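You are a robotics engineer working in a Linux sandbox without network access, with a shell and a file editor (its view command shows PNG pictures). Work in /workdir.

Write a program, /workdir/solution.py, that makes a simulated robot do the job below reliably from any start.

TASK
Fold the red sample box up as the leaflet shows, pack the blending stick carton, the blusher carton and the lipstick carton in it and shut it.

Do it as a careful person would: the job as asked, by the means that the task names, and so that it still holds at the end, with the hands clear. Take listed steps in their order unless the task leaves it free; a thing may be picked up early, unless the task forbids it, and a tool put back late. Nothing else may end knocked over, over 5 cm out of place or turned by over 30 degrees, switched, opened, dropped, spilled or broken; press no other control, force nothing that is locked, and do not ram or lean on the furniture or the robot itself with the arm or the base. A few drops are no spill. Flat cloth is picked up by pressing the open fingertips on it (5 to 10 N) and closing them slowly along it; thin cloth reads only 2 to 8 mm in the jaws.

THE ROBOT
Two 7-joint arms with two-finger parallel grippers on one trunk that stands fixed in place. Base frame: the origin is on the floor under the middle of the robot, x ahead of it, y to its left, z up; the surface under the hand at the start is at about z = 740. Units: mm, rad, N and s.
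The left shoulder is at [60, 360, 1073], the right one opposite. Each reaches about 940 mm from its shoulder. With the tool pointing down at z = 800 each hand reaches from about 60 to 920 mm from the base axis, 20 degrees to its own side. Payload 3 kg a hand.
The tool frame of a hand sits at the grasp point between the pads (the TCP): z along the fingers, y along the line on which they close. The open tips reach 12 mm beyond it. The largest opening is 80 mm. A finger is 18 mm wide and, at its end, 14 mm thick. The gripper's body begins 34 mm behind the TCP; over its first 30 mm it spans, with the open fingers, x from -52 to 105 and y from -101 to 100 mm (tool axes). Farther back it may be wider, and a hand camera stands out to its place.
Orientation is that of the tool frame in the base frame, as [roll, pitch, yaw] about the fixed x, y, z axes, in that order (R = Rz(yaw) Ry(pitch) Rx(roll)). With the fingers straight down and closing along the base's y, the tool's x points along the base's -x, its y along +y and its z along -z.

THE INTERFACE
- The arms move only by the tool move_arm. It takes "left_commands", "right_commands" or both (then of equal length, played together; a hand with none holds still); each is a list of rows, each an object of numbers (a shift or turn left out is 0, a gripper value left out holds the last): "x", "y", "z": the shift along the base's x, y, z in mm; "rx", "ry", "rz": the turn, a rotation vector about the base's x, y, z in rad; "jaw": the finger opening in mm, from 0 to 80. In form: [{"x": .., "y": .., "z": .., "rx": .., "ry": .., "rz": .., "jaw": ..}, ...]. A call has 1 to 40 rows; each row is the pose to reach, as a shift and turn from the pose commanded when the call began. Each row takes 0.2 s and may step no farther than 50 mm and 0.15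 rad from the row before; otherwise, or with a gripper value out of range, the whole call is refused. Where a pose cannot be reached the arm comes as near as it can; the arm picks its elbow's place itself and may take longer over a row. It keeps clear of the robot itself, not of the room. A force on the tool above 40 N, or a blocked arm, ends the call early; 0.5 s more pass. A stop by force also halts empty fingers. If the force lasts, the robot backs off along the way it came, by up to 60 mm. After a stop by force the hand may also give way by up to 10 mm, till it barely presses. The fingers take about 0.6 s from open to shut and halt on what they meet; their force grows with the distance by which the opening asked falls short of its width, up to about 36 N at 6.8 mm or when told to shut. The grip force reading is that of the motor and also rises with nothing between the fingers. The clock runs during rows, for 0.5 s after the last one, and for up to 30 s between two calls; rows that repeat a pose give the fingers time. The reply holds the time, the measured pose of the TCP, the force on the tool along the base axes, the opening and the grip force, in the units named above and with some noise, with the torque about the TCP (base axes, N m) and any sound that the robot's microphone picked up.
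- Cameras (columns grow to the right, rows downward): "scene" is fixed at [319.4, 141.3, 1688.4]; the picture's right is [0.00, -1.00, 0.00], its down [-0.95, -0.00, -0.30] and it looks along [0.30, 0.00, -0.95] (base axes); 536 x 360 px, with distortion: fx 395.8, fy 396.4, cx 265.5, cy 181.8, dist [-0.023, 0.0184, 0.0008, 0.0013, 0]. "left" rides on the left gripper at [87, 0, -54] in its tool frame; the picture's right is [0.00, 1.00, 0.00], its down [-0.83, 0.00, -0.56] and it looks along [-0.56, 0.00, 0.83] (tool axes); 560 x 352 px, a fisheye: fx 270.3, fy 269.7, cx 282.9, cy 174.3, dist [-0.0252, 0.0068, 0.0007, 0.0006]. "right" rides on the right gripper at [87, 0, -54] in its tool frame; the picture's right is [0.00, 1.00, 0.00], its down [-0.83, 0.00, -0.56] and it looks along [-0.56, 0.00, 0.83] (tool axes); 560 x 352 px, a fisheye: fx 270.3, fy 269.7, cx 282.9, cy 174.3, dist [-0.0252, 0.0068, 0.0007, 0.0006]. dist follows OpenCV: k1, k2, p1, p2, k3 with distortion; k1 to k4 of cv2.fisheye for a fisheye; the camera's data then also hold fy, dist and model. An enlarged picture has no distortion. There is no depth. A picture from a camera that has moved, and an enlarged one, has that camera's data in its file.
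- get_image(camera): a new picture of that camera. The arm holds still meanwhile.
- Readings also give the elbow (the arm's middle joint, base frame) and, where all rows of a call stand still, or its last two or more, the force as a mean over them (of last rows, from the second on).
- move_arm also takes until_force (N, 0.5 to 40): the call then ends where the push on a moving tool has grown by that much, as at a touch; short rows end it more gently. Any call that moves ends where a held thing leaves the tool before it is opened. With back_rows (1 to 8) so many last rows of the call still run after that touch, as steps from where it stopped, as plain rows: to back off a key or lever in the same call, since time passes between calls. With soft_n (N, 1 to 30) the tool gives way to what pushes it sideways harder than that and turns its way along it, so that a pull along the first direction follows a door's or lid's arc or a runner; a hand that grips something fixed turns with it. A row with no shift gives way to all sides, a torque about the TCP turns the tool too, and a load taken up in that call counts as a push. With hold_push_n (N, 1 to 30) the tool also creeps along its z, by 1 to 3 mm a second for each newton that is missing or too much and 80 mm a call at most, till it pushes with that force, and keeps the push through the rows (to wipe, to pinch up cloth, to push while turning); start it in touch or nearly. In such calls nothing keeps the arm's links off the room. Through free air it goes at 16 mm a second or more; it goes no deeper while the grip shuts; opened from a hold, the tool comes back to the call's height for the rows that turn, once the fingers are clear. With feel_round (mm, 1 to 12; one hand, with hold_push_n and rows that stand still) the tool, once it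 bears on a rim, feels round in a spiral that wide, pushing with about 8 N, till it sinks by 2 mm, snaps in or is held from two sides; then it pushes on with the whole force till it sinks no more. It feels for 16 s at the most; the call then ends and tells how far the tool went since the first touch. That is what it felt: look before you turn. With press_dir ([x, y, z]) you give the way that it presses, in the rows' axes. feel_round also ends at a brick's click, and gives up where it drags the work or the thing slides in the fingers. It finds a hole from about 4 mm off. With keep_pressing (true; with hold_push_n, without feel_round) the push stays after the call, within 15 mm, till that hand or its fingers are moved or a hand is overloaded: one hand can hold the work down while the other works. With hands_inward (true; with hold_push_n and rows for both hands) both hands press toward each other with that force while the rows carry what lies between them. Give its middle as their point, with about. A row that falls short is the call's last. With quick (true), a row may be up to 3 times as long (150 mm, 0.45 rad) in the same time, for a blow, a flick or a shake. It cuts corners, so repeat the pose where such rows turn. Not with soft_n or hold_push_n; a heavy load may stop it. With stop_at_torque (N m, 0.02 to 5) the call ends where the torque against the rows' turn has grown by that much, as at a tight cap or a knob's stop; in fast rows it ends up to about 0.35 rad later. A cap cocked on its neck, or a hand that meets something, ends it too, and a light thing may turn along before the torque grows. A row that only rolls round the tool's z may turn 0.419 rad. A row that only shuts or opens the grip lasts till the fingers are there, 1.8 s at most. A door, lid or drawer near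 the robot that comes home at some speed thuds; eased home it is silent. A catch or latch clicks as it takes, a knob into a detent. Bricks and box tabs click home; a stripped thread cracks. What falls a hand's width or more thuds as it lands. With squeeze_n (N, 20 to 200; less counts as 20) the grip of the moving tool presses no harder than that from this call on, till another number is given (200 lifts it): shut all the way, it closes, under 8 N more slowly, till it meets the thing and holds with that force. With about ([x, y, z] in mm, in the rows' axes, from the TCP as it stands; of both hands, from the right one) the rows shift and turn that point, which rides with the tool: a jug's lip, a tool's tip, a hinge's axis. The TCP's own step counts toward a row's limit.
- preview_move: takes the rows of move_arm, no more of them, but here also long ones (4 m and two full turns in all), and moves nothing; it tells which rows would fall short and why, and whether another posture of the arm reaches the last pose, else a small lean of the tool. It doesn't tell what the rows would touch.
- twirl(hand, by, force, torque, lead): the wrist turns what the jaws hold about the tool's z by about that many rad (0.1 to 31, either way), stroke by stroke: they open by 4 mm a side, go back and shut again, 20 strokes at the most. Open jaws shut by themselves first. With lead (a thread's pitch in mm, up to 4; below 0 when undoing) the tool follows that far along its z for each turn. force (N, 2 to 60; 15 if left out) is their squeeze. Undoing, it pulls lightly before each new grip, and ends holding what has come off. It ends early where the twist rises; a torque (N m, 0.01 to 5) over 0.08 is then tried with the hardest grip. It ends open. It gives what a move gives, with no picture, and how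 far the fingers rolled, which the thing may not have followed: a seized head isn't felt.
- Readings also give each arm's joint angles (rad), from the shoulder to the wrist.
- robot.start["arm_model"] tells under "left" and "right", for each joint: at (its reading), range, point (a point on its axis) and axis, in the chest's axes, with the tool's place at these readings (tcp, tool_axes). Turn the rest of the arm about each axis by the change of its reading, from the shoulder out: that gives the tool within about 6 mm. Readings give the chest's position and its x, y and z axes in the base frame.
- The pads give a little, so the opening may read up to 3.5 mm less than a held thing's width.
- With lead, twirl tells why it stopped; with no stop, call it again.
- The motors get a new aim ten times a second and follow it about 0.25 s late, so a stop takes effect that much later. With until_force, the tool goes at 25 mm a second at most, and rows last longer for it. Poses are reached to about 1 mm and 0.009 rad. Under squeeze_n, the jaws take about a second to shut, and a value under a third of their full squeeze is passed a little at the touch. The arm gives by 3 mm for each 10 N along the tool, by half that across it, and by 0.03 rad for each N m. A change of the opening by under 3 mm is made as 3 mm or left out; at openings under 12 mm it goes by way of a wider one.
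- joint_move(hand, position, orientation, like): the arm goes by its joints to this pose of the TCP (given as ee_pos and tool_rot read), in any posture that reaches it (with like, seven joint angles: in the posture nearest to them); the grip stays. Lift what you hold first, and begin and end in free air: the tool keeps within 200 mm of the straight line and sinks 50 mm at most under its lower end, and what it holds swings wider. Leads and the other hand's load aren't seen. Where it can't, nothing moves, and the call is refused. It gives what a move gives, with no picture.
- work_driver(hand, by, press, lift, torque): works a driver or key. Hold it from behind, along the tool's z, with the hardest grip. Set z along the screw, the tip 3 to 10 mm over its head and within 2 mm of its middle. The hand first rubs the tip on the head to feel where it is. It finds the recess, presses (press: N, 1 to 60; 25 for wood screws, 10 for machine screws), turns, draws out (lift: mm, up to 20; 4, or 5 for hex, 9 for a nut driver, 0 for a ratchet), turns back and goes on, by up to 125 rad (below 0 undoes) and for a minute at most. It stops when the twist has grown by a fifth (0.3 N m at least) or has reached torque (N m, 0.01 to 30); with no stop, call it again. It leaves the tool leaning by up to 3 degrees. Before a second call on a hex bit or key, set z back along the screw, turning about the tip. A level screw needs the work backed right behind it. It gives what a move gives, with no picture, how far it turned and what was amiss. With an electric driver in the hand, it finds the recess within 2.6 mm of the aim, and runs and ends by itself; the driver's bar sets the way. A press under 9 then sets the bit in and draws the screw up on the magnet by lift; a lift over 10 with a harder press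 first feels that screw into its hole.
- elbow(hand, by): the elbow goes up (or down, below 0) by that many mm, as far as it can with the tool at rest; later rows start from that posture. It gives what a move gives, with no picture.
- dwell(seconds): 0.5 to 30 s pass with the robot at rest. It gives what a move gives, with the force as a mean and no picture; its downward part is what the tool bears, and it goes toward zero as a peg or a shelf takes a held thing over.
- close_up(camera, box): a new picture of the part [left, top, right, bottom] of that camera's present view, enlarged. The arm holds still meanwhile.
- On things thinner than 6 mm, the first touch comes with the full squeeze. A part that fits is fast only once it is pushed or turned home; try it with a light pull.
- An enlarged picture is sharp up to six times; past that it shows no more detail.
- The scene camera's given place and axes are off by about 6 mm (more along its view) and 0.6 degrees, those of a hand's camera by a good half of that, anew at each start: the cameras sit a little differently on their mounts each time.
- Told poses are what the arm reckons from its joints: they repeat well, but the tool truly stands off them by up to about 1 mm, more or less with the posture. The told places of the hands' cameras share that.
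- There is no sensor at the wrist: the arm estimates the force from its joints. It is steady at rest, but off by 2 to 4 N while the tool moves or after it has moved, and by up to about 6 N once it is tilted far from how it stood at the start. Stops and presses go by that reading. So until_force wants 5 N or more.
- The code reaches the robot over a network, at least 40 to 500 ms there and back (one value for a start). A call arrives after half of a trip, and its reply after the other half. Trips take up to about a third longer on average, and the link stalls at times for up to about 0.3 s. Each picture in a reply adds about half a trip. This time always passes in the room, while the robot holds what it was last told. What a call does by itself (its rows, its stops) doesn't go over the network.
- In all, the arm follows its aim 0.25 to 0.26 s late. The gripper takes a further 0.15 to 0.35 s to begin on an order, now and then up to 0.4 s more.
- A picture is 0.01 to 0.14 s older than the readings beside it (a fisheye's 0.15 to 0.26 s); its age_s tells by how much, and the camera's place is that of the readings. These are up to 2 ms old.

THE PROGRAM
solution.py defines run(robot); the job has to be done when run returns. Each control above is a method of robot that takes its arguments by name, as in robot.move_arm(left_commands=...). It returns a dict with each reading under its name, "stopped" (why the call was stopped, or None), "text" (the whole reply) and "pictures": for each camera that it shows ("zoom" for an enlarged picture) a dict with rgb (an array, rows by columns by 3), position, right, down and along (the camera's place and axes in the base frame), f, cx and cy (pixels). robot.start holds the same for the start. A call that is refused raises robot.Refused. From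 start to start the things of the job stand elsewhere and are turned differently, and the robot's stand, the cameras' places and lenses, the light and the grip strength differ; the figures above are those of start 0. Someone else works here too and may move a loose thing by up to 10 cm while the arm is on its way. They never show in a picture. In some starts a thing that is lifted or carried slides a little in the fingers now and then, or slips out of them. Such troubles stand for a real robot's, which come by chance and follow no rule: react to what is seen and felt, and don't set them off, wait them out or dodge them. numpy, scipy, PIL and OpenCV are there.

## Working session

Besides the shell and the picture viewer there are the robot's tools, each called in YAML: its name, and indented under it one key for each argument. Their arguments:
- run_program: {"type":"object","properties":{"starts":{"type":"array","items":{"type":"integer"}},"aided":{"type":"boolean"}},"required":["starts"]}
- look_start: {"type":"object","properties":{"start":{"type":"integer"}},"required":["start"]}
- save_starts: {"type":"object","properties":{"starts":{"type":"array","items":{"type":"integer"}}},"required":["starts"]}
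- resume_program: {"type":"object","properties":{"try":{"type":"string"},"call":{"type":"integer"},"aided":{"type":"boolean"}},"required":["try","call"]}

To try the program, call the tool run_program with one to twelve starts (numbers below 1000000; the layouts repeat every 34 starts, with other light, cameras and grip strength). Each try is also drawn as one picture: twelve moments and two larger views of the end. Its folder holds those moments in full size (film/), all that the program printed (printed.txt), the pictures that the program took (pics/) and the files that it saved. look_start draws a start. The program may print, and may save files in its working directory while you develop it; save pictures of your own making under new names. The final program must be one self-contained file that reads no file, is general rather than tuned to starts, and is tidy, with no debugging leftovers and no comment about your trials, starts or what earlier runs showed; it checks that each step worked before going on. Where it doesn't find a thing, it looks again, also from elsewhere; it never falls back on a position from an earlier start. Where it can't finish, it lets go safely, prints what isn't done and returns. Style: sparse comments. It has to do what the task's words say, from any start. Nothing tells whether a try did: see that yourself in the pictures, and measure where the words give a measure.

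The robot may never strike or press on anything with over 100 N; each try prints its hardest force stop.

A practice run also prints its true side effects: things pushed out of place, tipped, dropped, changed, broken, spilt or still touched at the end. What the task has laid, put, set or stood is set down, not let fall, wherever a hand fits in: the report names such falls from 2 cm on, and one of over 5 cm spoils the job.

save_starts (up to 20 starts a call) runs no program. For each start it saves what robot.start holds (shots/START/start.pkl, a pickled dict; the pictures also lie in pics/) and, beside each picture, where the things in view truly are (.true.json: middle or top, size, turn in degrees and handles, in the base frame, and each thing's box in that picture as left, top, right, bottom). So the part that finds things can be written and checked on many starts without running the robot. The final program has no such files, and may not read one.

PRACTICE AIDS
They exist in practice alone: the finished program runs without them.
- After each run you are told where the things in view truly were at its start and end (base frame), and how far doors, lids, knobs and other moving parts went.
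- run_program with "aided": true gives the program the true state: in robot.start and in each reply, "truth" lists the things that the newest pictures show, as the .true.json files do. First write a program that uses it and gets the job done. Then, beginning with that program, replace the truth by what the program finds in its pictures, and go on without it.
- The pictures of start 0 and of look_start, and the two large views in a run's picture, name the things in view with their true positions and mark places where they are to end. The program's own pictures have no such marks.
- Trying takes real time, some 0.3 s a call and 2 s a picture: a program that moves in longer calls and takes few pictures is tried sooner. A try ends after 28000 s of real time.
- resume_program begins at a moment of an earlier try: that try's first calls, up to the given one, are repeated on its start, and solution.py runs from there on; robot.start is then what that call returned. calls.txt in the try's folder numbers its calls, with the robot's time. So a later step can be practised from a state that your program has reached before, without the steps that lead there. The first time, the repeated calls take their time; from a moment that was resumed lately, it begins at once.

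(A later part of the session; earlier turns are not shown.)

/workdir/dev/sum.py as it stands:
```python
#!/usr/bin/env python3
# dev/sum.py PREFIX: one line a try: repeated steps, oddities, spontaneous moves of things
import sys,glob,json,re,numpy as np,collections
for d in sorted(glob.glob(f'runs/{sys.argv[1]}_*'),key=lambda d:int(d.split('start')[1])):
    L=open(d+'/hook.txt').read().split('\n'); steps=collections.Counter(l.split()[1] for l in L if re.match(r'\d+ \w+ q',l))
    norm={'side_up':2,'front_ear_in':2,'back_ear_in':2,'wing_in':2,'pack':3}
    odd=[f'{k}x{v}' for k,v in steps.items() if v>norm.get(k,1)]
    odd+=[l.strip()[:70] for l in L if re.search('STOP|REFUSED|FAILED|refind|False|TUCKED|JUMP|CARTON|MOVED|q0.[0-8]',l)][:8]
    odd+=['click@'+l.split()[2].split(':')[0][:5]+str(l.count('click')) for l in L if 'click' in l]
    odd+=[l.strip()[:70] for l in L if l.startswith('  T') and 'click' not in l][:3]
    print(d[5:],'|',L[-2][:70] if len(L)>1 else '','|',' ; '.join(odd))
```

run_program:
  starts: [12,14,15,16,17,18,19,20,21,22,24,26]
  aided: false

```text
start 12: the program ran to its end; ended at 1086 s after 675 calls; force stops 0; side effects: none; picture: runs/055_start12/film.png
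truly, at the start (base frame, mm): red sample box middle [583.0, -67.0, 741.0], turned 117.0 degrees; blending stick carton middle [736.0, 179.0, 750.0], turned 42.0 degrees; red sample box inside top [581.0, -68.0, 743.0], turned 117.0 degrees; blusher carton middle [774.0, -281.0, 749.0], turned -89.0 degrees; lipstick carton middle [512.0, -338.0, 751.0], turned -143.0 degrees; red sample box right front ear middle [603.0, 70.0, 741.0], turned to -0.0 degrees (shut 90.0, open 0.0); red sample box inner wall middle [696.0, -9.0, 741.0], turned to -0.0 degrees (shut 90.0, open 0.0); red sample box wall top middle [675.0, -20.0, 741.0], turned to -0.0 degrees (shut 90.0, open 0.0); red sample box front wall middle [652.0, -31.0, 741.0], turned to -0.0 degrees (shut 90.0, open 0.0); red sample box right side middle [531.0, 34.0, 741.0], turned to 0.0 degrees (shut 90.0, open 0.0); gold applicator head middle [688.0, 347.0, 762.0], turned -96.0 degrees; gold applicator head middle [607.0, 344.0, 762.0], turned -78.0 degrees; red sample box left lid wing middle [492.0, -228.0, 741.0], turned to 0.0 degrees (shut 90.0, open 0.0); red sample box left back ear middle [564.0, -203.0, 741.0], turned to 0.0 degrees (shut 90.0, open 0.0); red sample box right back ear middle [462.0, -1.0, 741.0], turned to 0.0 degrees (shut 90.0, open 0.0); red sample box left front ear middle [705.0, -131.0, 741.0], turned to -0.0 degrees (shut 90.0, open 0.0)
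truly, at the end (base frame, mm): red sample box inside top [537.0, -79.0, 743.0], turned -1.0 degrees; red sample box wall top middle [535.0, -135.0, 785.0], turned to 80.3 degrees (shut 90.0, open 0.0); red sample box lid flap middle [536.0, -126.0, 769.0], turned to 87.2 degrees (shut 90.0, open 0.0); red sample box front wall middle [535.0, -138.0, 763.0], turned to 89.4 degrees (shut 90.0, open 0.0); red sample box inner wall middle [536.0, -131.0, 765.0], turned to 98.7 degrees (shut 90.0, open 0.0); red sample box lid middle [537.0, -74.0, 785.0], turned to 92.1 degrees (shut 90.0, open 0.0); red sample box left lid wing middle [450.0, -75.0, 770.0], turned to 91.4 degrees (shut 90.0, open 0.0); red sample box left side middle [445.0, -79.0, 763.0], turned to 89.4 degrees (shut 90.0, open 0.0); red sample box right side middle [628.0, -83.0, 763.0], turned to 89.4 degrees (shut 90.0, open 0.0); red sample box back wall middle [538.0, -23.0, 763.0], turned to 87.0 degrees (shut 90.0, open 0.0); gold applicator head middle [607.0, 344.0, 762.0], turned -78.0 degrees; gold applicator head middle [688.0, 347.0, 762.0], turned -96.0 degrees; gold applicator head middle [605.0, 408.0, 762.0], turned -91.0 degrees; gold applicator head middle [692.0, 409.0, 762.0], turned -100.0 degrees; red cap middle [565.0, 504.0, 752.0], turned 0.0 degrees; red cap middle [619.0, 503.0, 752.0], turned 0.0 degrees
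truly, parts that move: red sample box right front ear turns from 90 (shut) to 0 (open) degrees: -0 at the start, -23.2 to 158.4 on the way, 89.5 at the end; red sample box inner wall turns from 90 (shut) to 0 (open) degrees: -0 at the start, -0 to 108.3 on the way, 98.7 at the end; red sample box wall top turns from 90 (shut) to 0 (open) degrees: -0 at the start, -0 to 98.5 on the way, 80.3 at the end; red sample box front wall turns from 90 (shut) to 0 (open) degrees: -0 at the start, -0 to 91 on the way, 89.4 at the end; red sample box right side turns from 90 (shut) to 0 (open) degrees: 0 at the start, 0 to 144.3 on the way, 89.4 at the end; red sample box left lid wing turns from 90 (shut) to 0 (open) degrees: 0 at the start, 0 to 154.5 on the way, 91.4 at the end; red sample box left back ear turns from 90 (shut) to 0 (open) degrees: 0 at the start, -17.5 to 156.1 on the way, 89.3 at the end; red sample box right back ear turns from 90 (shut) to 0 (open) degrees: 0 at the start, -23.2 to 155.5 on the way, 89.3 at the end

start 14: the program ran to its end; ended at 66 s after 56 calls; force stops 0; side effects: none; picture: runs/055_start14/film.png
truly, at the start (base frame, mm): red sample box middle [605.0, 18.0, 741.0], turned -83.0 degrees; blending stick carton middle [525.0, 290.0, 750.0], turned 109.0 degrees; red sample box inside top [606.0, 18.0, 743.0], turned -83.0 degrees; blusher carton middle [770.0, -221.0, 749.0], turned -167.0 degrees; lipstick carton middle [604.0, -193.0, 751.0], turned -96.0 degrees; red sample box left side middle [591.0, 130.0, 741.0], turned to 0.0 degrees (shut 90.0, open 0.0); red sample box right front ear middle [539.0, -104.0, 741.0], turned to -0.0 degrees (shut 90.0, open 0.0); red sample box left back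 ear middle [668.0, 140.0, 741.0], turned to 0.0 degrees (shut 90.0, open 0.0); red sample box left front ear middle [511.0, 120.0, 741.0], turned to -0.0 degrees (shut 90.0, open 0.0); red sample box right side middle [619.0, -94.0, 741.0], turned to 0.0 degrees (shut 90.0, open 0.0); gold applicator head middle [607.0, 444.0, 762.0], turned -78.0 degrees; red sample box left lid wing middle [744.0, 139.0, 741.0], turned to 0.0 degrees (shut 90.0, open 0.0); gold applicator head middle [688.0, 447.0, 762.0], turned -96.0 degrees; red sample box right back ear middle [696.0, -84.0, 741.0], turned to 0.0 degrees (shut 90.0, open 0.0); red sample box wall top middle [502.0, 5.0, 741.0], turned to -0.0 degrees (shut 90.0, open 0.0); red sample box inner wall middle [478.0, 2.0, 741.0], turned to 0.0 degrees (shut 90.0, open 0.0)
truly, at the end (base frame, mm): red sample box middle [605.0, 18.0, 741.0], turned -83.0 degrees; blending stick carton middle [525.0, 290.0, 750.0], turned 109.0 degrees; red sample box inside top [606.0, 18.0, 743.0], turned -83.0 degrees; blusher carton middle [770.0, -221.0, 749.0], turned -167.0 degrees; lipstick carton middle [604.0, -193.0, 751.0], turned -96.0 degrees; gold applicator head middle [607.0, 444.0, 762.0], turned -78.0 degrees; red sample box left side middle [591.0, 130.0, 741.0], turned to 0.0 degrees (shut 90.0, open 0.0); red sample box left front ear middle [511.0, 120.0, 741.0], turned to -0.0 degrees (shut 90.0, open 0.0); red sample box left back ear middle [668.0, 140.0, 741.0], turned to 0.0 degrees (shut 90.0, open 0.0); gold applicator head middle [688.0, 447.0, 762.0], turned -96.0 degrees; red sample box right front ear middle [539.0, -104.0, 741.0], turned to -0.0 degrees (shut 90.0, open 0.0); red sample box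 right side middle [619.0, -94.0, 741.0], turned to 0.0 degrees (shut 90.0, open 0.0); gold applicator head middle [605.0, 508.0, 762.0], turned -91.0 degrees; red sample box left lid wing middle [744.0, 139.0, 741.0], turned to 0.0 degrees (shut 90.0, open 0.0)
truly, parts that move: red sample box left side turns from 90 (shut) to 0 (open) degrees: 0 at the start, 0 to 0 on the way, 0 at the end; red sample box right front ear turns from 90 (shut) to 0 (open) degrees: -0 at the start, -0 to -0 on the way, -0 at the end; red sample box left back ear turns from 90 (shut) to 0 (open) degrees: 0 at the start, 0 to 0 on the way, 0 at the end; red sample box left front ear turns from 90 (shut) to 0 (open) degrees: -0 at the start, -0 to -0 on the way, -0 at the end; red sample box right side turns from 90 (shut) to 0 (open) degrees: 0 at the start, 0 to 0 on the way, 0 at the end; red sample box left lid wing turns from 90 (shut) to 0 (open) degrees: 0 at the start, 0 to 0 on the way, 0 at the end; red sample box right back ear turns from 90 (shut) to 0 (open) degrees: 0 at the start, 0 to 0 on the way, 0 at the end; red sample box wall top turns from 90 (shut) to 0 (open) degrees: -0 at the start, -0 to -0 on the way, -0 at the end
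Not done: fold the box, pack the blending stick carton, pack the blusher carton, pack the lipstick carton, shut the box (the blank or a carton was not found).

start 15: the program ran to its end; ended at 1177 s after 671 calls; force stops 0; side effects: none; picture: runs/055_start15/film.png
truly, at the start (base frame, mm): red sample box middle [631.0, 38.0, 741.0], turned -43.0 degrees; blending stick carton middle [525.0, 251.0, 750.0], turned -17.0 degrees; red sample box inside top [632.0, 39.0, 743.0], turned -43.0 degrees; blusher carton middle [702.0, -170.0, 749.0], turned 94.0 degrees; lipstick carton middle [715.0, -252.0, 751.0], turned 129.0 degrees; red sample box right front ear middle [660.0, -98.0, 741.0], turned to -0.0 degrees (shut 90.0, open 0.0); red sample box left side middle [548.0, 115.0, 741.0], turned to 0.0 degrees (shut 90.0, open 0.0); red sample box left back ear middle [601.0, 172.0, 741.0], turned to 0.0 degrees (shut 90.0, open 0.0); red sample box left front ear middle [494.0, 56.0, 741.0], turned to -0.0 degrees (shut 90.0, open 0.0); red sample box inner wall middle [545.0, -56.0, 741.0], turned to 0.0 degrees (shut 90.0, open 0.0); red sample box right side middle [714.0, -39.0, 741.0], turned to 0.0 degrees (shut 90.0, open 0.0); red sample box left lid wing middle [660.0, 220.0, 741.0], turned to 0.0 degrees (shut 90.0, open 0.0); red sample box wall top middle [561.0, -38.0, 741.0], turned to -0.0 degrees (shut 90.0, open 0.0); red sample box front wall middle [578.0, -20.0, 741.0], turned to -0.0 degrees (shut 90.0, open 0.0); red sample box back wall middle [684.0, 95.0, 741.0], turned to -0.0 degrees (shut 90.0, open 0.0); red sample box lid middle [734.0, 149.0, 741.0], turned to -0.0 degrees (shut 90.0, open 0.0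)
truly, at the end (base frame, mm): red sample box middle [535.0, -71.0, 741.0], turned -1.0 degrees; red sample box inside top [535.0, -69.0, 743.0], turned -1.0 degrees; red sample box wall top middle [534.0, -124.0, 785.0], turned to 80.4 degrees (shut 90.0, open 0.0); red sample box lid flap middle [534.0, -116.0, 767.0], turned to 86.4 degrees (shut 90.0, open 0.0); red sample box front wall middle [534.0, -128.0, 763.0], turned to 89.4 degrees (shut 90.0, open 0.0); red sample box inner wall middle [534.0, -120.0, 765.0], turned to 98.5 degrees (shut 90.0, open 0.0); red sample box lid middle [535.0, -64.0, 784.0], turned to 93.1 degrees (shut 90.0, open 0.0); red sample box left lid wing middle [448.0, -65.0, 769.0], turned to 91.2 degrees (shut 90.0, open 0.0); red sample box left side middle [443.0, -70.0, 763.0], turned to 89.4 degrees (shut 90.0, open 0.0); red sample box right side middle [626.0, -72.0, 763.0], turned to 89.4 degrees (shut 90.0, open 0.0); red sample box back wall middle [535.0, -13.0, 763.0], turned to 87.0 degrees (shut 90.0, open 0.0); gold applicator head middle [607.0, 394.0, 762.0], turned -78.0 degrees; gold applicator head middle [688.0, 397.0, 762.0], turned -96.0 degrees; gold applicator head middle [605.0, 458.0, 762.0], turned -91.0 degrees; gold applicator head middle [692.0, 459.0, 762.0], turned -100.0 degrees
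truly, parts that move: red sample box right front ear turns from 90 (shut) to 0 (open) degrees: -0 at the start, -27.5 to 157.9 on the way, 89.5 at the end; red sample box left side turns from 90 (shut) to 0 (open) degrees: 0 at the start, 0 to 145.2 on the way, 89.4 at the end; red sample box left back ear turns from 90 (shut) to 0 (open) degrees: 0 at the start, -25.7 to 157.5 on the way, 89.3 at the end; red sample box left front ear turns from 90 (shut) to 0 (open) degrees: -0 at the start, -25.8 to 157.7 on the way, 89.5 at the end; red sample box inner wall turns from 90 (shut) to 0 (open) degrees: 0 at the start, 0 to 108.2 on the way, 98.5 at the end; red sample box right side turns from 90 (shut) to 0 (open) degrees: 0 at the start, 0 to 145.9 on the way, 89.4 at the end; red sample box left lid wing turns from 90 (shut) to 0 (open) degrees: 0 at the start, 0 to 154.1 on the way, 91.2 at the end; red sample box wall top turns from 90 (shut) to 0 (open) degrees: -0 at the start, -0 to 98.8 on the way, 80.4 at the end

start 16: the program ran to its end; ended at 394 s after 284 calls; force stops 0; side effects: none; picture: runs/055_start16/film.png
truly, at the start (base frame, mm): red sample box middle [532.0, -33.0, 741.0], turned -62.0 degrees; blending stick carton middle [488.0, 232.0, 750.0], turned 156.0 degrees; red sample box inside top [533.0, -32.0, 743.0], turned -62.0 degrees; blusher carton middle [541.0, -341.0, 749.0], turned -108.0 degrees; lipstick carton middle [613.0, -233.0, 751.0], turned 166.0 degrees; red sample box left back ear middle [548.0, 103.0, 741.0], turned to 0.0 degrees (shut 90.0, open 0.0); red sample box left lid wing middle [620.0, 129.0, 741.0], turned to 0.0 degrees (shut 90.0, open 0.0); red sample box left side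 middle [479.0, 67.0, 741.0], turned to 0.0 degrees (shut 90.0, open 0.0); gold applicator head middle [507.0, 344.0, 762.0], turned -78.0 degrees; gold applicator head middle [588.0, 347.0, 762.0], turned -96.0 degrees; red sample box left front ear middle [408.0, 30.0, 741.0], turned to -0.0 degrees (shut 90.0, open 0.0); red sample box back wall middle [601.0, 3.0, 741.0], turned to -0.0 degrees (shut 90.0, open 0.0); red sample box lid middle [666.0, 37.0, 741.0], turned to -0.0 degrees (shut 90.0, open 0.0); gold applicator head middle [505.0, 408.0, 762.0], turned -91.0 degrees; gold applicator head middle [592.0, 409.0, 762.0], turned -100.0 degrees; red sample box lid flap middle [727.0, 69.0, 741.0], turned to 0.0 degrees (shut 90.0, open 0.0)
truly, at the end (base frame, mm): red sample box middle [432.0, -68.0, 741.0], turned 3.0 degrees; blending stick carton middle [537.0, 245.0, 750.0], turned 90.0 degrees; red sample box inside top [432.0, -66.0, 743.0], turned 3.0 degrees; blusher carton middle [541.0, -341.0, 749.0], turned -108.0 degrees; lipstick carton middle [613.0, -233.0, 751.0], turned 166.0 degrees; red sample box right front ear middle [501.0, -119.0, 765.0], turned to 89.2 degrees (shut 90.0, open 0.0); red sample box left front ear middle [337.0, -152.0, 763.0], turned to -12.2 degrees (shut 90.0, open 0.0); red sample box wall top middle [437.0, -171.0, 742.0], turned to 0.4 degrees (shut 90.0, open 0.0); red sample box inner wall middle [438.0, -195.0, 742.0], turned to -0.0 degrees (shut 90.0, open 0.0); red sample box front wall middle [436.0, -146.0, 742.0], turned to 0.1 degrees (shut 90.0, open 0.0); red sample box lid flap middle [422.0, 152.0, 742.0], turned to 0.2 degrees (shut 90.0, open 0.0); red sample box left side middle [339.0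, -72.0, 763.0], turned to 86.6 degrees (shut 90.0, open 0.0); red sample box lid middle [425.0, 83.0, 742.0], turned to -0.0 degrees (shut 90.0, open 0.0); red sample box right side middle [525.0, -64.0, 763.0], turned to 85.7 degrees (shut 90.0, open 0.0); red sample box right back ear middle [526.0, 14.0, 763.0], turned to -10.3 degrees (shut 90.0, open 0.0); red sample box right lid wing middle [528.0, 90.0, 742.0], turned to 0.2 degrees (shut 90.0, open 0.0)
truly, parts that move: red sample box left back ear turns from 90 (shut) to 0 (open) degrees: 0 at the start, -27.9 to 0.1 on the way, -12.3 at the end; red sample box left lid wing turns from 90 (shut) to 0 (open) degrees: 0 at the start, 0 to 0.2 on the way, 0.2 at the end; red sample box left side turns from 90 (shut) to 0 (open) degrees: 0 at the start, 0 to 146.5 on the way, 86.6 at the end; red sample box left front ear turns from 90 (shut) to 0 (open) degrees: -0 at the start, -27.9 to 0.1 on the way, -12.2 at the end; red sample box back wall turns from 90 (shut) to 0 (open) degrees: -0 at the start, -0.1 to 0.1 on the way, 0 at the end; red sample box lid turns from 90 (shut) to 0 (open) degrees: -0 at the start, -0 to 0.1 on the way, -0 at the end; red sample box lid flap turns from 90 (shut) to 0 (open) degrees: 0 at the start, 0 to 0.2 on the way, 0.2 at the end; red sample box right side turns from 90 (shut) to 0 (open) degrees: 0 at the start, 0 to 145.2 on the way, 85.7 at the end
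Not done: fold the box, pack the blending stick carton, pack the blusher carton, pack the lipstick carton, shut the box (the front ear would not stay in place).

start 17: the program ran to its end; ended at 1091 s after 654 calls; force stops 0; side effects: none; picture: runs/055_start17/film.png
truly, at the start (base frame, mm): red sample box middle [592.0, 49.0, 741.0], turned -39.0 degrees; blending stick carton middle [510.0, 365.0, 750.0], turned 67.0 degrees; red sample box inside top [593.0, 51.0, 743.0], turned -39.0 degrees; blusher carton middle [630.0, -183.0, 749.0], turned 58.0 degrees; lipstick carton middle [729.0, -174.0, 751.0], turned -124.0 degrees; red sample box right front ear middle [629.0, -84.0, 741.0], turned to -0.0 degrees (shut 90.0, open 0.0); red sample box left lid wing middle [611.0, 233.0, 741.0], turned to 0.0 degrees (shut 90.0, open 0.0); gold applicator head middle [638.0, 447.0, 762.0], turned -96.0 degrees; gold applicator head middle [557.0, 444.0, 762.0], turned -78.0 degrees; red sample box left back ear middle [554.0, 181.0, 741.0], turned to 0.0 degrees (shut 90.0, open 0.0); red sample box lid flap middle [732.0, 219.0, 741.0], turned to 0.0 degrees (shut 90.0, open 0.0); red sample box inner wall middle [511.0, -49.0, 741.0], turned to 0.0 degrees (shut 90.0, open 0.0); red sample box lid middle [688.0, 166.0, 741.0], turned to -0.0 degrees (shut 90.0, open 0.0); red sample box wall top middle [527.0, -30.0, 741.0], turned to -0.0 degrees (shut 90.0, open 0.0); red sample box front wall middle [543.0, -11.0, 741.0], turned to -0.0 degrees (shut 90.0, open 0.0); red sample box right side middle [680.0, -22.0, 741.0], turned to 0.0 degrees (shut 90.0, open 0.0)
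truly, at the end (base frame, mm): red sample box inside top [483.0, -67.0, 743.0], turned -1.0 degrees; red sample box wall top middle [482.0, -122.0, 785.0], turned to 83.6 degrees (shut 90.0, open 0.0); red sample box lid flap middle [482.0, -114.0, 768.0], turned to 86.9 degrees (shut 90.0, open 0.0); red sample box front wall middle [482.0, -126.0, 763.0], turned to 89.3 degrees (shut 90.0, open 0.0); red sample box inner wall middle [482.0, -119.0, 764.0], turned to 95.4 degrees (shut 90.0, open 0.0); red sample box lid middle [483.0, -62.0, 785.0], turned to 92.4 degrees (shut 90.0, open 0.0); red sample box left side middle [391.0, -68.0, 763.0], turned to 89.4 degrees (shut 90.0, open 0.0); red sample box right side middle [574.0, -70.0, 763.0], turned to 89.4 degrees (shut 90.0, open 0.0); red sample box back wall middle [483.0, -11.0, 763.0], turned to 87.0 degrees (shut 90.0, open 0.0); gold applicator head middle [557.0, 444.0, 762.0], turned -78.0 degrees; gold applicator head middle [638.0, 447.0, 762.0], turned -96.0 degrees; gold applicator head middle [555.0, 508.0, 762.0], turned -91.0 degrees
truly, parts that move: red sample box right front ear turns from 90 (shut) to 0 (open) degrees: -0 at the start, -24.2 to 158.7 on the way, 89.5 at the end; red sample box left lid wing turns from 90 (shut) to 0 (open) degrees: 0 at the start, 0 to 152 on the way, 89.9 at the end; red sample box left back ear turns from 90 (shut) to 0 (open) degrees: 0 at the start, -16.5 to 157.2 on the way, 89.3 at the end; red sample box lid flap turns from 90 (shut) to 0 (open) degrees: 0 at the start, -0.1 to 109.6 on the way, 86.9 at the end; red sample box inner wall turns from 90 (shut) to 0 (open) degrees: 0 at the start, 0 to 108.6 on the way, 95.4 at the end; red sample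 box lid turns from 90 (shut) to 0 (open) degrees: -0 at the start, -0.2 to 92.9 on the way, 92.4 at the end; red sample box wall top turns from 90 (shut) to 0 (open) degrees: -0 at the start, -0 to 98.8 on the way, 83.6 at the end; red sample box front wall turns from 90 (shut) to 0 (open) degrees: -0 at the start, -0.1 to 91.4 on the way, 89.3 at the end

start 18: the program ran to its end; ended at 1055 s after 660 calls; force stops 0; side effects: none; picture: runs/055_start18/film.png
truly, at the start (base frame, mm): red sample box middle [634.0, 7.0, 741.0], turned -85.0 degrees; blending stick carton middle [543.0, 192.0, 750.0], turned 139.0 degrees; red sample box inside top [635.0, 7.0, 743.0], turned -85.0 degrees; blusher carton middle [662.0, -215.0, 749.0], turned -88.0 degrees; lipstick carton middle [815.0, -235.0, 751.0], turned -89.0 degrees; red sample box left side middle [623.0, 120.0, 741.0], turned to 0.0 degrees (shut 90.0, open 0.0); red sample box right front ear middle [564.0, -113.0, 741.0], turned to -0.0 degrees (shut 90.0, open 0.0); red sample box left front ear middle [543.0, 112.0, 741.0], turned to -0.0 degrees (shut 90.0, open 0.0); red sample box left back ear middle [700.0, 127.0, 741.0], turned to 0.0 degrees (shut 90.0, open 0.0); red sample box right side middle [644.0, -106.0, 741.0], turned to 0.0 degrees (shut 90.0, open 0.0); gold applicator head middle [607.0, 394.0, 762.0], turned -78.0 degrees; red sample box left lid wing middle [777.0, 123.0, 741.0], turned to 0.0 degrees (shut 90.0, open 0.0); red sample box right back ear middle [722.0, -98.0, 741.0], turned to 0.0 degrees (shut 90.0, open 0.0); red sample box front wall middle [556.0, 0.0, 741.0], turned to -0.0 degrees (shut 90.0, open 0.0); gold applicator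 head middle [688.0, 397.0, 762.0], turned -96.0 degrees; red sample box wall top middle [531.0, -3.0, 741.0], turned to -0.0 degrees (shut 90.0, open 0.0)
truly, at the end (base frame, mm): red sample box inside top [533.0, -67.0, 743.0], turned -2.0 degrees; red sample box wall top middle [532.0, -122.0, 785.0], turned to 80.4 degrees (shut 90.0, open 0.0); red sample box front wall middle [532.0, -125.0, 763.0], turned to 89.4 degrees (shut 90.0, open 0.0); red sample box inner wall middle [532.0, -118.0, 765.0], turned to 98.5 degrees (shut 90.0, open 0.0); red sample box lid middle [533.0, -63.0, 782.0], turned to 93.3 degrees (shut 90.0, open 0.0); red sample box left side middle [441.0, -66.0, 763.0], turned to 89.4 degrees (shut 90.0, open 0.0); red sample box right side middle [625.0, -71.0, 763.0], turned to 89.4 degrees (shut 90.0, open 0.0); red sample box back wall middle [535.0, -11.0, 763.0], turned to 89.0 degrees (shut 90.0, open 0.0); gold applicator head middle [607.0, 394.0, 762.0], turned -78.0 degrees; gold applicator head middle [688.0, 397.0, 762.0], turned -96.0 degrees; gold applicator head middle [605.0, 458.0, 762.0], turned -91.0 degrees; gold applicator head middle [692.0, 459.0, 762.0], turned -100.0 degrees
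truly, parts that move: red sample box left side turns from 90 (shut) to 0 (open) degrees: 0 at the start, 0 to 145 on the way, 89.4 at the end; red sample box right front ear turns from 90 (shut) to 0 (open) degrees: -0 at the start, -25.7 to 156.5 on the way, 89.5 at the end; red sample box left front ear turns from 90 (shut) to 0 (open) degrees: -0 at the start, -25.2 to 156.9 on the way, 89.5 at the end; red sample box left back ear turns from 90 (shut) to 0 (open) degrees: 0 at the start, -25.1 to 156.8 on the way, 89.5 at the end; red sample box right side turns from 90 (shut) to 0 (open) degrees: 0 at the start, 0 to 145.3 on the way, 89.4 at the end; red sample box left lid wing turns from 90 (shut) to 0 (open) degrees: 0 at the start, 0 to 154.2 on the way, 91.3 at the end; red sample box right back ear turns from 90 (shut) to 0 (open) degrees: 0 at the start, -25.7 to 155.7 on the way, 89.5 at the end; red sample box front wall turns from 90 (shut) to 0 (open) degrees: -0 at the start, -0.1 to 90.8 on the way, 89.4 at the end

start 19: the program ran to its end; ended at 1178 s after 694 calls; force stops 0; side effects: none; picture: runs/055_start19/film.png
truly, at the start (base frame, mm): red sample box middle [654.0, -15.0, 741.0], turned 42.0 degrees; blending stick carton middle [552.0, 291.0, 750.0], turned -78.0 degrees; red sample box inside top [653.0, -14.0, 743.0], turned 42.0 degrees; blusher carton middle [566.0, -209.0, 749.0], turned -6.0 degrees; lipstick carton middle [722.0, -283.0, 751.0], turned -94.0 degrees; red sample box lid flap middle [507.0, 148.0, 741.0], turned to 0.0 degrees (shut 90.0, open 0.0); red sample box lid middle [553.0, 97.0, 741.0], turned to -0.0 degrees (shut 90.0, open 0.0); red sample box right lid wing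 middle [627.0, 168.0, 741.0], turned to 0.0 degrees (shut 90.0, open 0.0); red sample box back wall middle [601.0, 43.0, 741.0], turned to -0.0 degrees (shut 90.0, open 0.0); red sample box left lid wing middle [475.0, 31.0, 741.0], turned to 0.0 degrees (shut 90.0, open 0.0); red sample box right back ear middle [686.0, 118.0, 741.0], turned to 0.0 degrees (shut 90.0, open 0.0); gold applicator head middle [657.0, 344.0, 762.0], turned -78.0 degrees; red sample box left back ear middle [518.0, -33.0, 741.0], turned to 0.0 degrees (shut 90.0, open 0.0); red sample box right side middle [738.0, 60.0, 741.0], turned to 0.0 degrees (shut 90.0, open 0.0); gold applicator head middle [655.0, 409.0, 762.0], turned -91.0 degrees; red sample box left front ear middle [623.0, -151.0, 741.0], turned to -0.0 degrees (shut 90.0, open 0.0)
truly, at the end (base frame, mm): red sample box middle [591.0, -86.0, 741.0], turned 0.0 degrees; red sample box inside top [591.0, -84.0, 743.0], turned 0.0 degrees; red sample box wall top middle [591.0, -139.0, 785.0], turned to 79.8 degrees (shut 90.0, open 0.0); red sample box front wall middle [591.0, -143.0, 763.0], turned to 89.4 degrees (shut 90.0, open 0.0); red sample box inner wall middle [591.0, -136.0, 765.0], turned to 99.1 degrees (shut 90.0, open 0.0); red sample box lid flap middle [591.0, -132.0, 763.0], turned to 86.9 degrees (shut 90.0, open 0.0); red sample box lid middle [591.0, -80.0, 782.0], turned to 93.1 degrees (shut 90.0, open 0.0); red sample box left side middle [499.0, -86.0, 763.0], turned to 89.4 degrees (shut 90.0, open 0.0); red sample box right side middle [683.0, -85.0, 763.0], turned to 89.4 degrees (shut 90.0, open 0.0); red sample box back wall middle [591.0, -29.0, 763.0], turned to 89.2 degrees (shut 90.0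, open 0.0); gold applicator head middle [657.0, 344.0, 762.0], turned -78.0 degrees; gold applicator head middle [738.0, 347.0, 762.0], turned -96.0 degrees; gold applicator head middle [655.0, 409.0, 762.0], turned -91.0 degrees; gold applicator head middle [742.0, 409.0, 762.0], turned -100.0 degrees; red cap middle [615.0, 504.0, 752.0], turned 0.0 degrees
truly, parts that move: red sample box lid flap turns from 90 (shut) to 0 (open) degrees: 0 at the start, -0.1 to 109.5 on the way, 86.9 at the end; red sample box lid turns from 90 (shut) to 0 (open) degrees: -0 at the start, -0.4 to 93.1 on the way, 93.1 at the end; red sample box right lid wing turns from 90 (shut) to 0 (open) degrees: 0 at the start, 0 to 161.4 on the way, 95.7 at the end; red sample box back wall turns from 90 (shut) to 0 (open) degrees: -0 at the start, -1.9 to 90.6 on the way, 89.2 at the end; red sample box left lid wing turns from 90 (shut) to 0 (open) degrees: 0 at the start, -0.1 to 162.6 on the way, 97 at the end; red sample box right back ear turns from 90 (shut) to 0 (open) degrees: 0 at the start, -23.3 to 155.1 on the way, 89.5 at the end; red sample box left back ear turns from 90 (shut) to 0 (open) degrees: 0 at the start, -22 to 155.9 on the way, 89.5 at the end; red sample box right side turns from 90 (shut) to 0 (open) degrees: 0 at the start, 0 to 144.4 on the way, 89.4 at the end

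start 20: the program ran to its end; ended at 404 s after 287 calls; force stops 0; side effects: none; picture: runs/055_start20/film.png
truly, at the start (base frame, mm): red sample box middle [598.0, -60.0, 741.0], turned -78.0 degrees; blending stick carton middle [652.0, 233.0, 750.0], turned 21.0 degrees; red sample box inside top [600.0, -60.0, 743.0], turned -78.0 degrees; blusher carton middle [592.0, -286.0, 749.0], turned -71.0 degrees; lipstick carton middle [685.0, -332.0, 751.0], turned -150.0 degrees; red sample box left back ear middle [651.0, 66.0, 741.0], turned to 0.0 degrees (shut 90.0, open 0.0); red sample box left lid wing middle [728.0, 71.0, 741.0], turned to 0.0 degrees (shut 90.0, open 0.0); gold applicator head middle [638.0, 297.0, 762.0], turned -96.0 degrees; red sample box left side middle [575.0, 50.0, 741.0], turned to 0.0 degrees (shut 90.0, open 0.0); gold applicator head middle [557.0, 294.0, 762.0], turned -78.0 degrees; gold applicator head middle [642.0, 359.0, 762.0], turned -100.0 degrees; red sample box right front ear middle [542.0, -187.0, 741.0], turned to -0.0 degrees (shut 90.0, open 0.0); red sample box back wall middle [675.0, -44.0, 741.0], turned to -0.0 degrees (shut 90.0, open 0.0); red sample box lid middle [746.0, -30.0, 741.0], turned to -0.0 degrees (shut 90.0, open 0.0); red sample box right side middle [621.0, -171.0, 741.0], turned to 0.0 degrees (shut 90.0, open 0.0); red sample box left front ear middle [496.0, 34.0, 741.0], turned to -0.0 degrees (shut 90.0, open 0.0)
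truly, at the end (base frame, mm): red sample box middle [486.0, -115.0, 741.0], turned 1.0 degrees; blending stick carton middle [652.0, 233.0, 750.0], turned 21.0 degrees; red sample box inside top [486.0, -114.0, 743.0], turned 1.0 degrees; blusher carton middle [591.0, -350.0, 749.0], turned -90.0 degrees; lipstick carton middle [685.0, -332.0, 751.0], turned -150.0 degrees; red sample box right front ear middle [553.0, -167.0, 765.0], turned to 90.6 degrees (shut 90.0, open 0.0); red sample box left front ear middle [389.0, -197.0, 763.0], turned to -10.6 degrees (shut 90.0, open 0.0); red sample box wall top middle [488.0, -219.0, 742.0], turned to 0.4 degrees (shut 90.0, open 0.0); red sample box inner wall middle [489.0, -243.0, 742.0], turned to -0.0 degrees (shut 90.0, open 0.0); red sample box front wall middle [487.0, -194.0, 742.0], turned to 0.0 degrees (shut 90.0, open 0.0); red sample box lid flap middle [481.0, 104.0, 742.0], turned to 0.3 degrees (shut 90.0, open 0.0); red sample box left side middle [393.0, -117.0, 763.0], turned to 85.8 degrees (shut 90.0, open 0.0); red sample box right side middle [579.0, -113.0, 763.0], turned to 85.7 degrees (shut 90.0, open 0.0); red sample box lid middle [482.0, 36.0, 742.0], turned to -0.0 degrees (shut 90.0, open 0.0); red sample box right back ear middle [581.0, -36.0, 763.0], turned to -10.0 degrees (shut 90.0, open 0.0); red sample box right lid wing middle [585.0, 41.0, 742.0], turned to 0.2 degrees (shut 90.0, open 0.0)
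truly, parts that move: red sample box left back ear turns from 90 (shut) to 0 (open) degrees: 0 at the start, -26 to 0.2 on the way, -10.6 at the end; red sample box left lid wing turns from 90 (shut) to 0 (open) degrees: 0 at the start, 0 to 0.2 on the way, 0.2 at the end; red sample box left side turns from 90 (shut) to 0 (open) degrees: 0 at the start, 0 to 145.3 on the way, 85.8 at the end; red sample box right front ear turns from 90 (shut) to 0 (open) degrees: -0 at the start, -25.1 to 159.3 on the way, 90.6 at the end; red sample box back wall turns from 90 (shut) to 0 (open) degrees: -0 at the start, -0.1 to 0.1 on the way, 0 at the end; red sample box lid turns from 90 (shut) to 0 (open) degrees: -0 at the start, -0.1 to 0.1 on the way, -0 at the end; red sample box right side turns from 90 (shut) to 0 (open) degrees: 0 at the start, 0 to 145 on the way, 85.7 at the end; red sample box left front ear turns from 90 (shut) to 0 (open) degrees: -0 at the start, -26 to 0.1 on the way, -10.6 at the end
Not done: fold the box, pack the blending stick carton, pack the blusher carton, pack the lipstick carton, shut the box (the front ear would not stay in place).

start 21: the program ran to its end; ended at 1360 s after 722 calls; force stops 0; side effects: none; picture: runs/055_start21/film.png
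truly, at the start (base frame, mm): red sample box middle [570.0, -33.0, 741.0], turned 24.0 degrees; blending stick carton middle [454.0, 285.0, 750.0], turned -43.0 degrees; red sample box inside top [569.0, -31.0, 743.0], turned 24.0 degrees; blusher carton middle [513.0, -333.0, 749.0], turned -160.0 degrees; lipstick carton middle [471.0, -194.0, 751.0], turned -25.0 degrees; red sample box lid flap middle [479.0, 168.0, 741.0], turned to 0.0 degrees (shut 90.0, open 0.0); red sample box lid middle [508.0, 105.0, 741.0], turned to -0.0 degrees (shut 90.0, open 0.0); red sample box right lid wing middle [600.0, 150.0, 741.0], turned to 0.0 degrees (shut 90.0, open 0.0); red sample box left lid wing middle [413.0, 65.0, 741.0], turned to 0.0 degrees (shut 90.0, open 0.0); red sample box back wall middle [538.0, 39.0, 741.0], turned to -0.0 degrees (shut 90.0, open 0.0); red sample box left front ear middle [500.0, -152.0, 741.0], turned to -0.0 degrees (shut 90.0, open 0.0); red sample box right back ear middle [641.0, 85.0, 741.0], turned to 0.0 degrees (shut 90.0, open 0.0); red sample box left back ear middle [435.0, -8.0, 741.0], turned to 0.0 degrees (shut 90.0, open 0.0); gold applicator head middle [557.0, 344.0, 762.0], turned -78.0 degrees; red sample box inner wall middle [622.0, -149.0, 741.0], turned to 0.0 degrees (shut 90.0, open 0.0); red sample box wall top middle [612.0, -127.0, 741.0], turned to -0.0 degrees (shut 90.0, open 0.0)
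truly, at the end (base frame, mm): red sample box inside top [493.0, -84.0, 743.0], turned 1.0 degrees; red sample box wall top middle [494.0, -139.0, 785.0], turned to 81.8 degrees (shut 90.0, open 0.0); red sample box lid flap middle [494.0, -131.0, 767.0], turned to 86.2 degrees (shut 90.0, open 0.0); red sample box front wall middle [494.0, -143.0, 763.0], turned to 89.4 degrees (shut 90.0, open 0.0); red sample box inner wall middle [494.0, -136.0, 764.0], turned to 97.2 degrees (shut 90.0, open 0.0); red sample box lid middle [493.0, -79.0, 784.0], turned to 93.3 degrees (shut 90.0, open 0.0); red sample box left lid wing middle [407.0, -82.0, 769.0], turned to 92.5 degrees (shut 90.0, open 0.0); red sample box left side middle [401.0, -87.0, 763.0], turned to 89.4 degrees (shut 90.0, open 0.0); red sample box right side middle [585.0, -85.0, 763.0], turned to 89.4 degrees (shut 90.0, open 0.0); red sample box back wall middle [492.0, -28.0, 763.0], turned to 87.1 degrees (shut 90.0, open 0.0); gold applicator head middle [557.0, 344.0, 762.0], turned -78.0 degrees; gold applicator head middle [638.0, 347.0, 762.0], turned -96.0 degrees; gold applicator head middle [555.0, 408.0, 762.0], turned -91.0 degrees; gold applicator head middle [642.0, 409.0, 762.0], turned -100.0 degrees; red cap middle [515.0, 504.0, 752.0], turned 0.0 degrees
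truly, parts that move: red sample box lid flap turns from 90 (shut) to 0 (open) degrees: 0 at the start, -0.1 to 110.9 on the way, 86.2 at the end; red sample box lid turns from 90 (shut) to 0 (open) degrees: -0 at the start, -0.3 to 93.3 on the way, 93.3 at the end; red sample box right lid wing turns from 90 (shut) to 0 (open) degrees: 0 at the start, 0 to 158.8 on the way, 94.1 at the end; red sample box left lid wing turns from 90 (shut) to 0 (open) degrees: 0 at the start, 0 to 156 on the way, 92.5 at the end; red sample box back wall turns from 90 (shut) to 0 (open) degrees: -0 at the start, -2.4 to 90.6 on the way, 87.1 at the end; red sample box left front ear turns from 90 (shut) to 0 (open) degrees: -0 at the start, -26.2 to 158.9 on the way, 89.5 at the end; red sample box right back ear turns from 90 (shut) to 0 (open) degrees: 0 at the start, -21.9 to 157.5 on the way, 89.3 at the end; red sample box left back ear turns from 90 (shut) to 0 (open) degrees: 0 at the start, -26.1 to 154.7 on the way, 89.3 at the end

start 22: the program ran to its end; ended at 1374 s after 782 calls; force stops 0; side effects: none; picture: runs/055_start22/film.png
truly, at the start (base frame, mm): red sample box middle [641.0, 7.0, 741.0], turned -90.0 degrees; blending stick carton middle [565.0, 201.0, 750.0], turned -34.0 degrees; red sample box inside top [643.0, 7.0, 743.0], turned -90.0 degrees; blusher carton middle [679.0, -168.0, 749.0], turned -180.0 degrees; lipstick carton middle [833.0, -200.0, 751.0], turned -155.0 degrees; red sample box left side middle [641.0, 120.0, 741.0], turned to 0.0 degrees (shut 90.0, open 0.0); red sample box left front ear middle [561.0, 120.0, 741.0], turned to -0.0 degrees (shut 90.0, open 0.0); red sample box left back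 ear middle [719.0, 120.0, 741.0], turned to 0.0 degrees (shut 90.0, open 0.0); gold applicator head middle [657.0, 394.0, 762.0], turned -78.0 degrees; red sample box left lid wing middle [795.0, 109.0, 741.0], turned to 0.0 degrees (shut 90.0, open 0.0); red sample box right front ear middle [561.0, -106.0, 741.0], turned to -0.0 degrees (shut 90.0, open 0.0); gold applicator head middle [738.0, 397.0, 762.0], turned -96.0 degrees; red sample box front wall middle [563.0, 7.0, 741.0], turned to -0.0 degrees (shut 90.0, open 0.0); red sample box back wall middle [719.0, 7.0, 741.0], turned to -0.0 degrees (shut 90.0, open 0.0); red sample box wall top middle [538.0, 7.0, 741.0], turned to -0.0 degrees (shut 90.0, open 0.0); red sample box inner wall middle [514.0, 7.0, 741.0], turned to -0.0 degrees (shut 90.0, open 0.0)
truly, at the end (base frame, mm): red sample box inside top [589.0, -69.0, 743.0], turned 0.0 degrees; red sample box wall top middle [588.0, -124.0, 785.0], turned to 79.8 degrees (shut 90.0, open 0.0); red sample box front wall middle [588.0, -127.0, 763.0], turned to 89.4 degrees (shut 90.0, open 0.0); red sample box inner wall middle [589.0, -120.0, 765.0], turned to 99.3 degrees (shut 90.0, open 0.0); red sample box lid flap middle [589.0, -117.0, 763.0], turned to 87.0 degrees (shut 90.0, open 0.0); red sample box lid middle [589.0, -65.0, 782.0], turned to 92.9 degrees (shut 90.0, open 0.0); red sample box right side middle [681.0, -71.0, 763.0], turned to 89.4 degrees (shut 90.0, open 0.0); red sample box left side middle [497.0, -70.0, 763.0], turned to 89.4 degrees (shut 90.0, open 0.0); red sample box back wall middle [589.0, -14.0, 763.0], turned to 89.7 degrees (shut 90.0, open 0.0); gold applicator head middle [657.0, 394.0, 762.0], turned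 -78.0 degrees; gold applicator head middle [738.0, 397.0, 762.0], turned -96.0 degrees; gold applicator head middle [655.0, 458.0, 762.0], turned -91.0 degrees; gold applicator head middle [742.0, 459.0, 762.0], turned -100.0 degrees
truly, parts that move: red sample box left side turns from 90 (shut) to 0 (open) degrees: 0 at the start, 0 to 140.4 on the way, 89.4 at the end; red sample box left front ear turns from 90 (shut) to 0 (open) degrees: -0 at the start, -12.7 to 157.3 on the way, 89.5 at the end; red sample box left back ear turns from 90 (shut) to 0 (open) degrees: 0 at the start, -12.7 to 157.9 on the way, 89.5 at the end; red sample box left lid wing turns from 90 (shut) to 0 (open) degrees: 0 at the start, 0 to 156.3 on the way, 92.6 at the end; red sample box right front ear turns from 90 (shut) to 0 (open) degrees: -0 at the start, -19.9 to 158.6 on the way, 89.5 at the end; red sample box front wall turns from 90 (shut) to 0 (open) degrees: -0 at the start, -0.1 to 91.4 on the way, 89.4 at the end; red sample box back wall turns from 90 (shut) to 0 (open) degrees: -0 at the start, -1.9 to 90.6 on the way, 89.7 at the end; red sample box wall top turns from 90 (shut) to 0 (open) degrees: -0 at the start, -0 to 98.8 on the way, 79.8 at the end

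start 24: the program ran to its end; ended at 535 s after 339 calls; force stops 0; side effects: none; picture: runs/055_start24/film.png
truly, at the start (base frame, mm): red sample box middle [552.0, -77.0, 741.0], turned 139.0 degrees; blending stick carton middle [397.0, 124.0, 750.0], turned -147.0 degrees; red sample box inside top [551.0, -78.0, 743.0], turned 139.0 degrees; blusher carton middle [628.0, -266.0, 749.0], turned 110.0 degrees; lipstick carton middle [657.0, -391.0, 751.0], turned -64.0 degrees; red sample box right front ear middle [520.0, 58.0, 741.0], turned to -0.0 degrees (shut 90.0, open 0.0); red sample box right side middle [467.0, -2.0, 741.0], turned to 0.0 degrees (shut 90.0, open 0.0); red sample box left lid wing middle [528.0, -260.0, 741.0], turned to 0.0 degrees (shut 90.0, open 0.0); red sample box right back ear middle [416.0, -61.0, 741.0], turned to 0.0 degrees (shut 90.0, open 0.0); red sample box front wall middle [604.0, -18.0, 741.0], turned to -0.0 degrees (shut 90.0, open 0.0); red sample box wall top middle [620.0, 1.0, 741.0], turned to -0.0 degrees (shut 90.0, open 0.0); red sample box inner wall middle [636.0, 19.0, 741.0], turned to 0.0 degrees (shut 90.0, open 0.0); red sample box left back ear middle [586.0, -210.0, 741.0], turned to 0.0 degrees (shut 90.0, open 0.0); red sample box lid flap middle [407.0, -242.0, 741.0], turned to 0.0 degrees (shut 90.0, open 0.0); red sample box back wall middle [501.0, -136.0, 741.0], turned to -0.0 degrees (shut 90.0, open 0.0); red sample box lid middle [452.0, -190.0, 741.0], turned to -0.0 degrees (shut 90.0, open 0.0)
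truly, at the end (base frame, mm): red sample box middle [438.0, -118.0, 741.0], turned 2.0 degrees; blending stick carton middle [537.0, 202.0, 750.0], turned 90.0 degrees; red sample box inside top [438.0, -117.0, 743.0], turned 2.0 degrees; blusher carton middle [674.0, -269.0, 749.0], turned 90.0 degrees; lipstick carton middle [657.0, -391.0, 751.0], turned -64.0 degrees; red sample box right front ear middle [507.0, -169.0, 765.0], turned to 90.1 degrees (shut 90.0, open 0.0); red sample box wall top middle [442.0, -221.0, 742.0], turned to 0.4 degrees (shut 90.0, open 0.0); red sample box inner wall middle [443.0, -246.0, 742.0], turned to -0.0 degrees (shut 90.0, open 0.0); red sample box left front ear middle [344.0, -202.0, 763.0], turned to -8.2 degrees (shut 90.0, open 0.0); red sample box front wall middle [442.0, -196.0, 742.0], turned to 0.0 degrees (shut 90.0, open 0.0); red sample box lid flap middle [430.0, 101.0, 742.0], turned to 0.0 degrees (shut 90.0, open 0.0); red sample box lid middle [432.0, 33.0, 742.0], turned to -0.0 degrees (shut 90.0, open 0.0); red sample box right side middle [531.0, -115.0, 763.0], turned to 85.7 degrees (shut 90.0, open 0.0); red sample box left side middle [345.0, -122.0, 763.0], turned to 85.1 degrees (shut 90.0, open 0.0); red sample box right back ear middle [533.0, -37.0, 763.0], turned to -10.1 degrees (shut 90.0, open 0.0); red sample box right lid wing middle [535.0, 39.0, 742.0], turned to 0.2 degrees (shut 90.0, open 0.0)
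truly, parts that move: red sample box right front ear turns from 90 (shut) to 0 (open) degrees: -0 at the start, -25.3 to 157.2 on the way, 90.1 at the end; red sample box right side turns from 90 (shut) to 0 (open) degrees: 0 at the start, 0 to 145.1 on the way, 85.7 at the end; red sample box left lid wing turns from 90 (shut) to 0 (open) degrees: 0 at the start, 0 to 0.2 on the way, 0.2 at the end; red sample box right back ear turns from 90 (shut) to 0 (open) degrees: 0 at the start, -25.3 to 0.3 on the way, -10.1 at the end; red sample box front wall turns from 90 (shut) to 0 (open) degrees: -0 at the start, -0 to 0.1 on the way, 0 at the end; red sample box wall top turns from 90 (shut) to 0 (open) degrees: -0 at the start, -0 to 0.5 on the way, 0.4 at the end; red sample box inner wall turns from 90 (shut) to 0 (open) degrees: 0 at the start, 0 to 0 on the way, -0 at the end; red sample box left back ear turns from 90 (shut) to 0 (open) degrees: 0 at the start, -22.2 to 0.4 on the way, -8.2 at the end
Not done: fold the box, pack the blending stick carton, pack the blusher carton, pack the lipstick carton, shut the box (the front ear would not stay in place).

start 26: the program ran to its end; ended at 1096 s after 655 calls; force stops 0; side effects: none; picture: runs/055_start26/film.png
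truly, at the start (base frame, mm): red sample box middle [684.0, -86.0, 741.0], turned 83.0 degrees; blending stick carton middle [490.0, 239.0, 750.0], turned -145.0 degrees; red sample box inside top [683.0, -86.0, 743.0], turned 83.0 degrees; blusher carton middle [696.0, -362.0, 749.0], turned -107.0 degrees; lipstick carton middle [546.0, -271.0, 751.0], turned 131.0 degrees; gold applicator head middle [557.0, 344.0, 762.0], turned -78.0 degrees; gold applicator head middle [638.0, 347.0, 762.0], turned -96.0 degrees; red sample box right back ear middle [621.0, 35.0, 741.0], turned to 0.0 degrees (shut 90.0, open 0.0); red sample box right lid wing middle [544.0, 34.0, 741.0], turned to 0.0 degrees (shut 90.0, open 0.0); gold applicator head middle [555.0, 408.0, 762.0], turned -91.0 degrees; gold applicator head middle [642.0, 409.0, 762.0], turned -100.0 degrees; red sample box right side middle [698.0, 26.0, 741.0], turned to 0.0 degrees (shut 90.0, open 0.0); red sample box left lid wing middle [520.0, -170.0, 741.0], turned to 0.0 degrees (shut 90.0, open 0.0); red sample box left back ear middle [594.0, -189.0, 741.0], turned to 0.0 degrees (shut 90.0, open 0.0); red sample box left side middle [671.0, -198.0, 741.0], turned to 0.0 degrees (shut 90.0, open 0.0); red sample box right front ear middle [777.0, 17.0, 741.0], turned to -0.0 degrees (shut 90.0, open 0.0)
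truly, at the end (base frame, mm): red sample box inside top [485.0, -74.0, 743.0], turned -1.0 degrees; red sample box wall top middle [484.0, -129.0, 785.0], turned to 80.5 degrees (shut 90.0, open 0.0); red sample box lid flap middle [484.0, -121.0, 767.0], turned to 86.2 degrees (shut 90.0, open 0.0); red sample box front wall middle [484.0, -133.0, 763.0], turned to 89.4 degrees (shut 90.0, open 0.0); red sample box inner wall middle [484.0, -125.0, 764.0], turned to 98.4 degrees (shut 90.0, open 0.0); red sample box lid middle [485.0, -69.0, 784.0], turned to 93.3 degrees (shut 90.0, open 0.0); red sample box left side middle [393.0, -74.0, 763.0], turned to 89.4 degrees (shut 90.0, open 0.0); red sample box right side middle [577.0, -77.0, 763.0], turned to 89.4 degrees (shut 90.0, open 0.0); red sample box back wall middle [486.0, -18.0, 763.0], turned to 87.1 degrees (shut 90.0, open 0.0); gold applicator head middle [557.0, 344.0, 762.0], turned -78.0 degrees; gold applicator head middle [638.0, 347.0, 762.0], turned -96.0 degrees; gold applicator head middle [555.0, 408.0, 762.0], turned -91.0 degrees; gold applicator head middle [642.0, 409.0, 762.0], turned -100.0 degrees; red cap middle [515.0, 503.0, 752.0], turned 0.0 degrees; red cap middle [569.0, 502.0, 752.0], turned 0.0 degrees
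truly, parts that move: red sample box right back ear turns from 90 (shut) to 0 (open) degrees: 0 at the start, -26.4 to 156.4 on the way, 89.3 at the end; red sample box right lid wing turns from 90 (shut) to 0 (open) degrees: 0 at the start, 0 to 160.4 on the way, 95.1 at the end; red sample box right side turns from 90 (shut) to 0 (open) degrees: 0 at the start, 0 to 145.5 on the way, 89.4 at the end; red sample box left lid wing turns from 90 (shut) to 0 (open) degrees: 0 at the start, 0 to 155.9 on the way, 92.4 at the end; red sample box left back ear turns from 90 (shut) to 0 (open) degrees: 0 at the start, -24.7 to 157.3 on the way, 89.3 at the end; red sample box left side turns from 90 (shut) to 0 (open) degrees: 0 at the start, -0.1 to 144.9 on the way, 89.4 at the end; red sample box right front ear turns from 90 (shut) to 0 (open) degrees: -0 at the start, -26.4 to 155.7 on the way, 89.5 at the end; red sample box back wall turns from 90 (shut) to 0 (open) degrees: -0 at the start, -1.9 to 90.6 on the way, 87.1 at the end
```

```bash
cd /workdir; dev/sum.py 055 | cut -c1-600; tail -12 runs/055_start16/hook.txt | cut -c1-250
```

```text
055_start12 | 675 shut_lid q0.99 (3,-5,-361) bw=90 l=86 | squarex7 ; click@roll_2
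183 front_ear_in q0.98 (4,4,-2) rfe=90
200 square q0.97 (1,1,-1)
  REFUSED sweep_ear:745 it found no way there; nothing moved
214 front_ear_in q0.99 (2,3,0) lfe=-12
  REFUSED sweep_ear:745 it found no way there; nothing moved
228 front_ear_in q0.99 (3,4,1) lfe=-12
228 refind ('blending stick', 'blusher', 'lipstick')
251 clear_space q0.98 (2,4,1)
  REFUSED sweep_ear:745 it found no way there; nothing moved
265 front_ear_in q0.98 (3,4,2) lfe=-12
  REFUSED sweep_ear:745 it found no way there; nothing moved
279 front_ear_in q0.98 (3,6,3) lfe=-12Traceback (most recent call last):
  File "/workdir/dev/sum.py", line 5, in <module>
    L=open(d+'/hook.txt').read().split('\n'); steps=collections.Counter(l.split()[1] for l in L if re.match(r'\d+ \w+ q',l))
      ~~~~^^^^^^^^^^^^^^^
FileNotFoundError: [Errno 2] No such file or directory: 'runs/055_start14/hook.txt'
```

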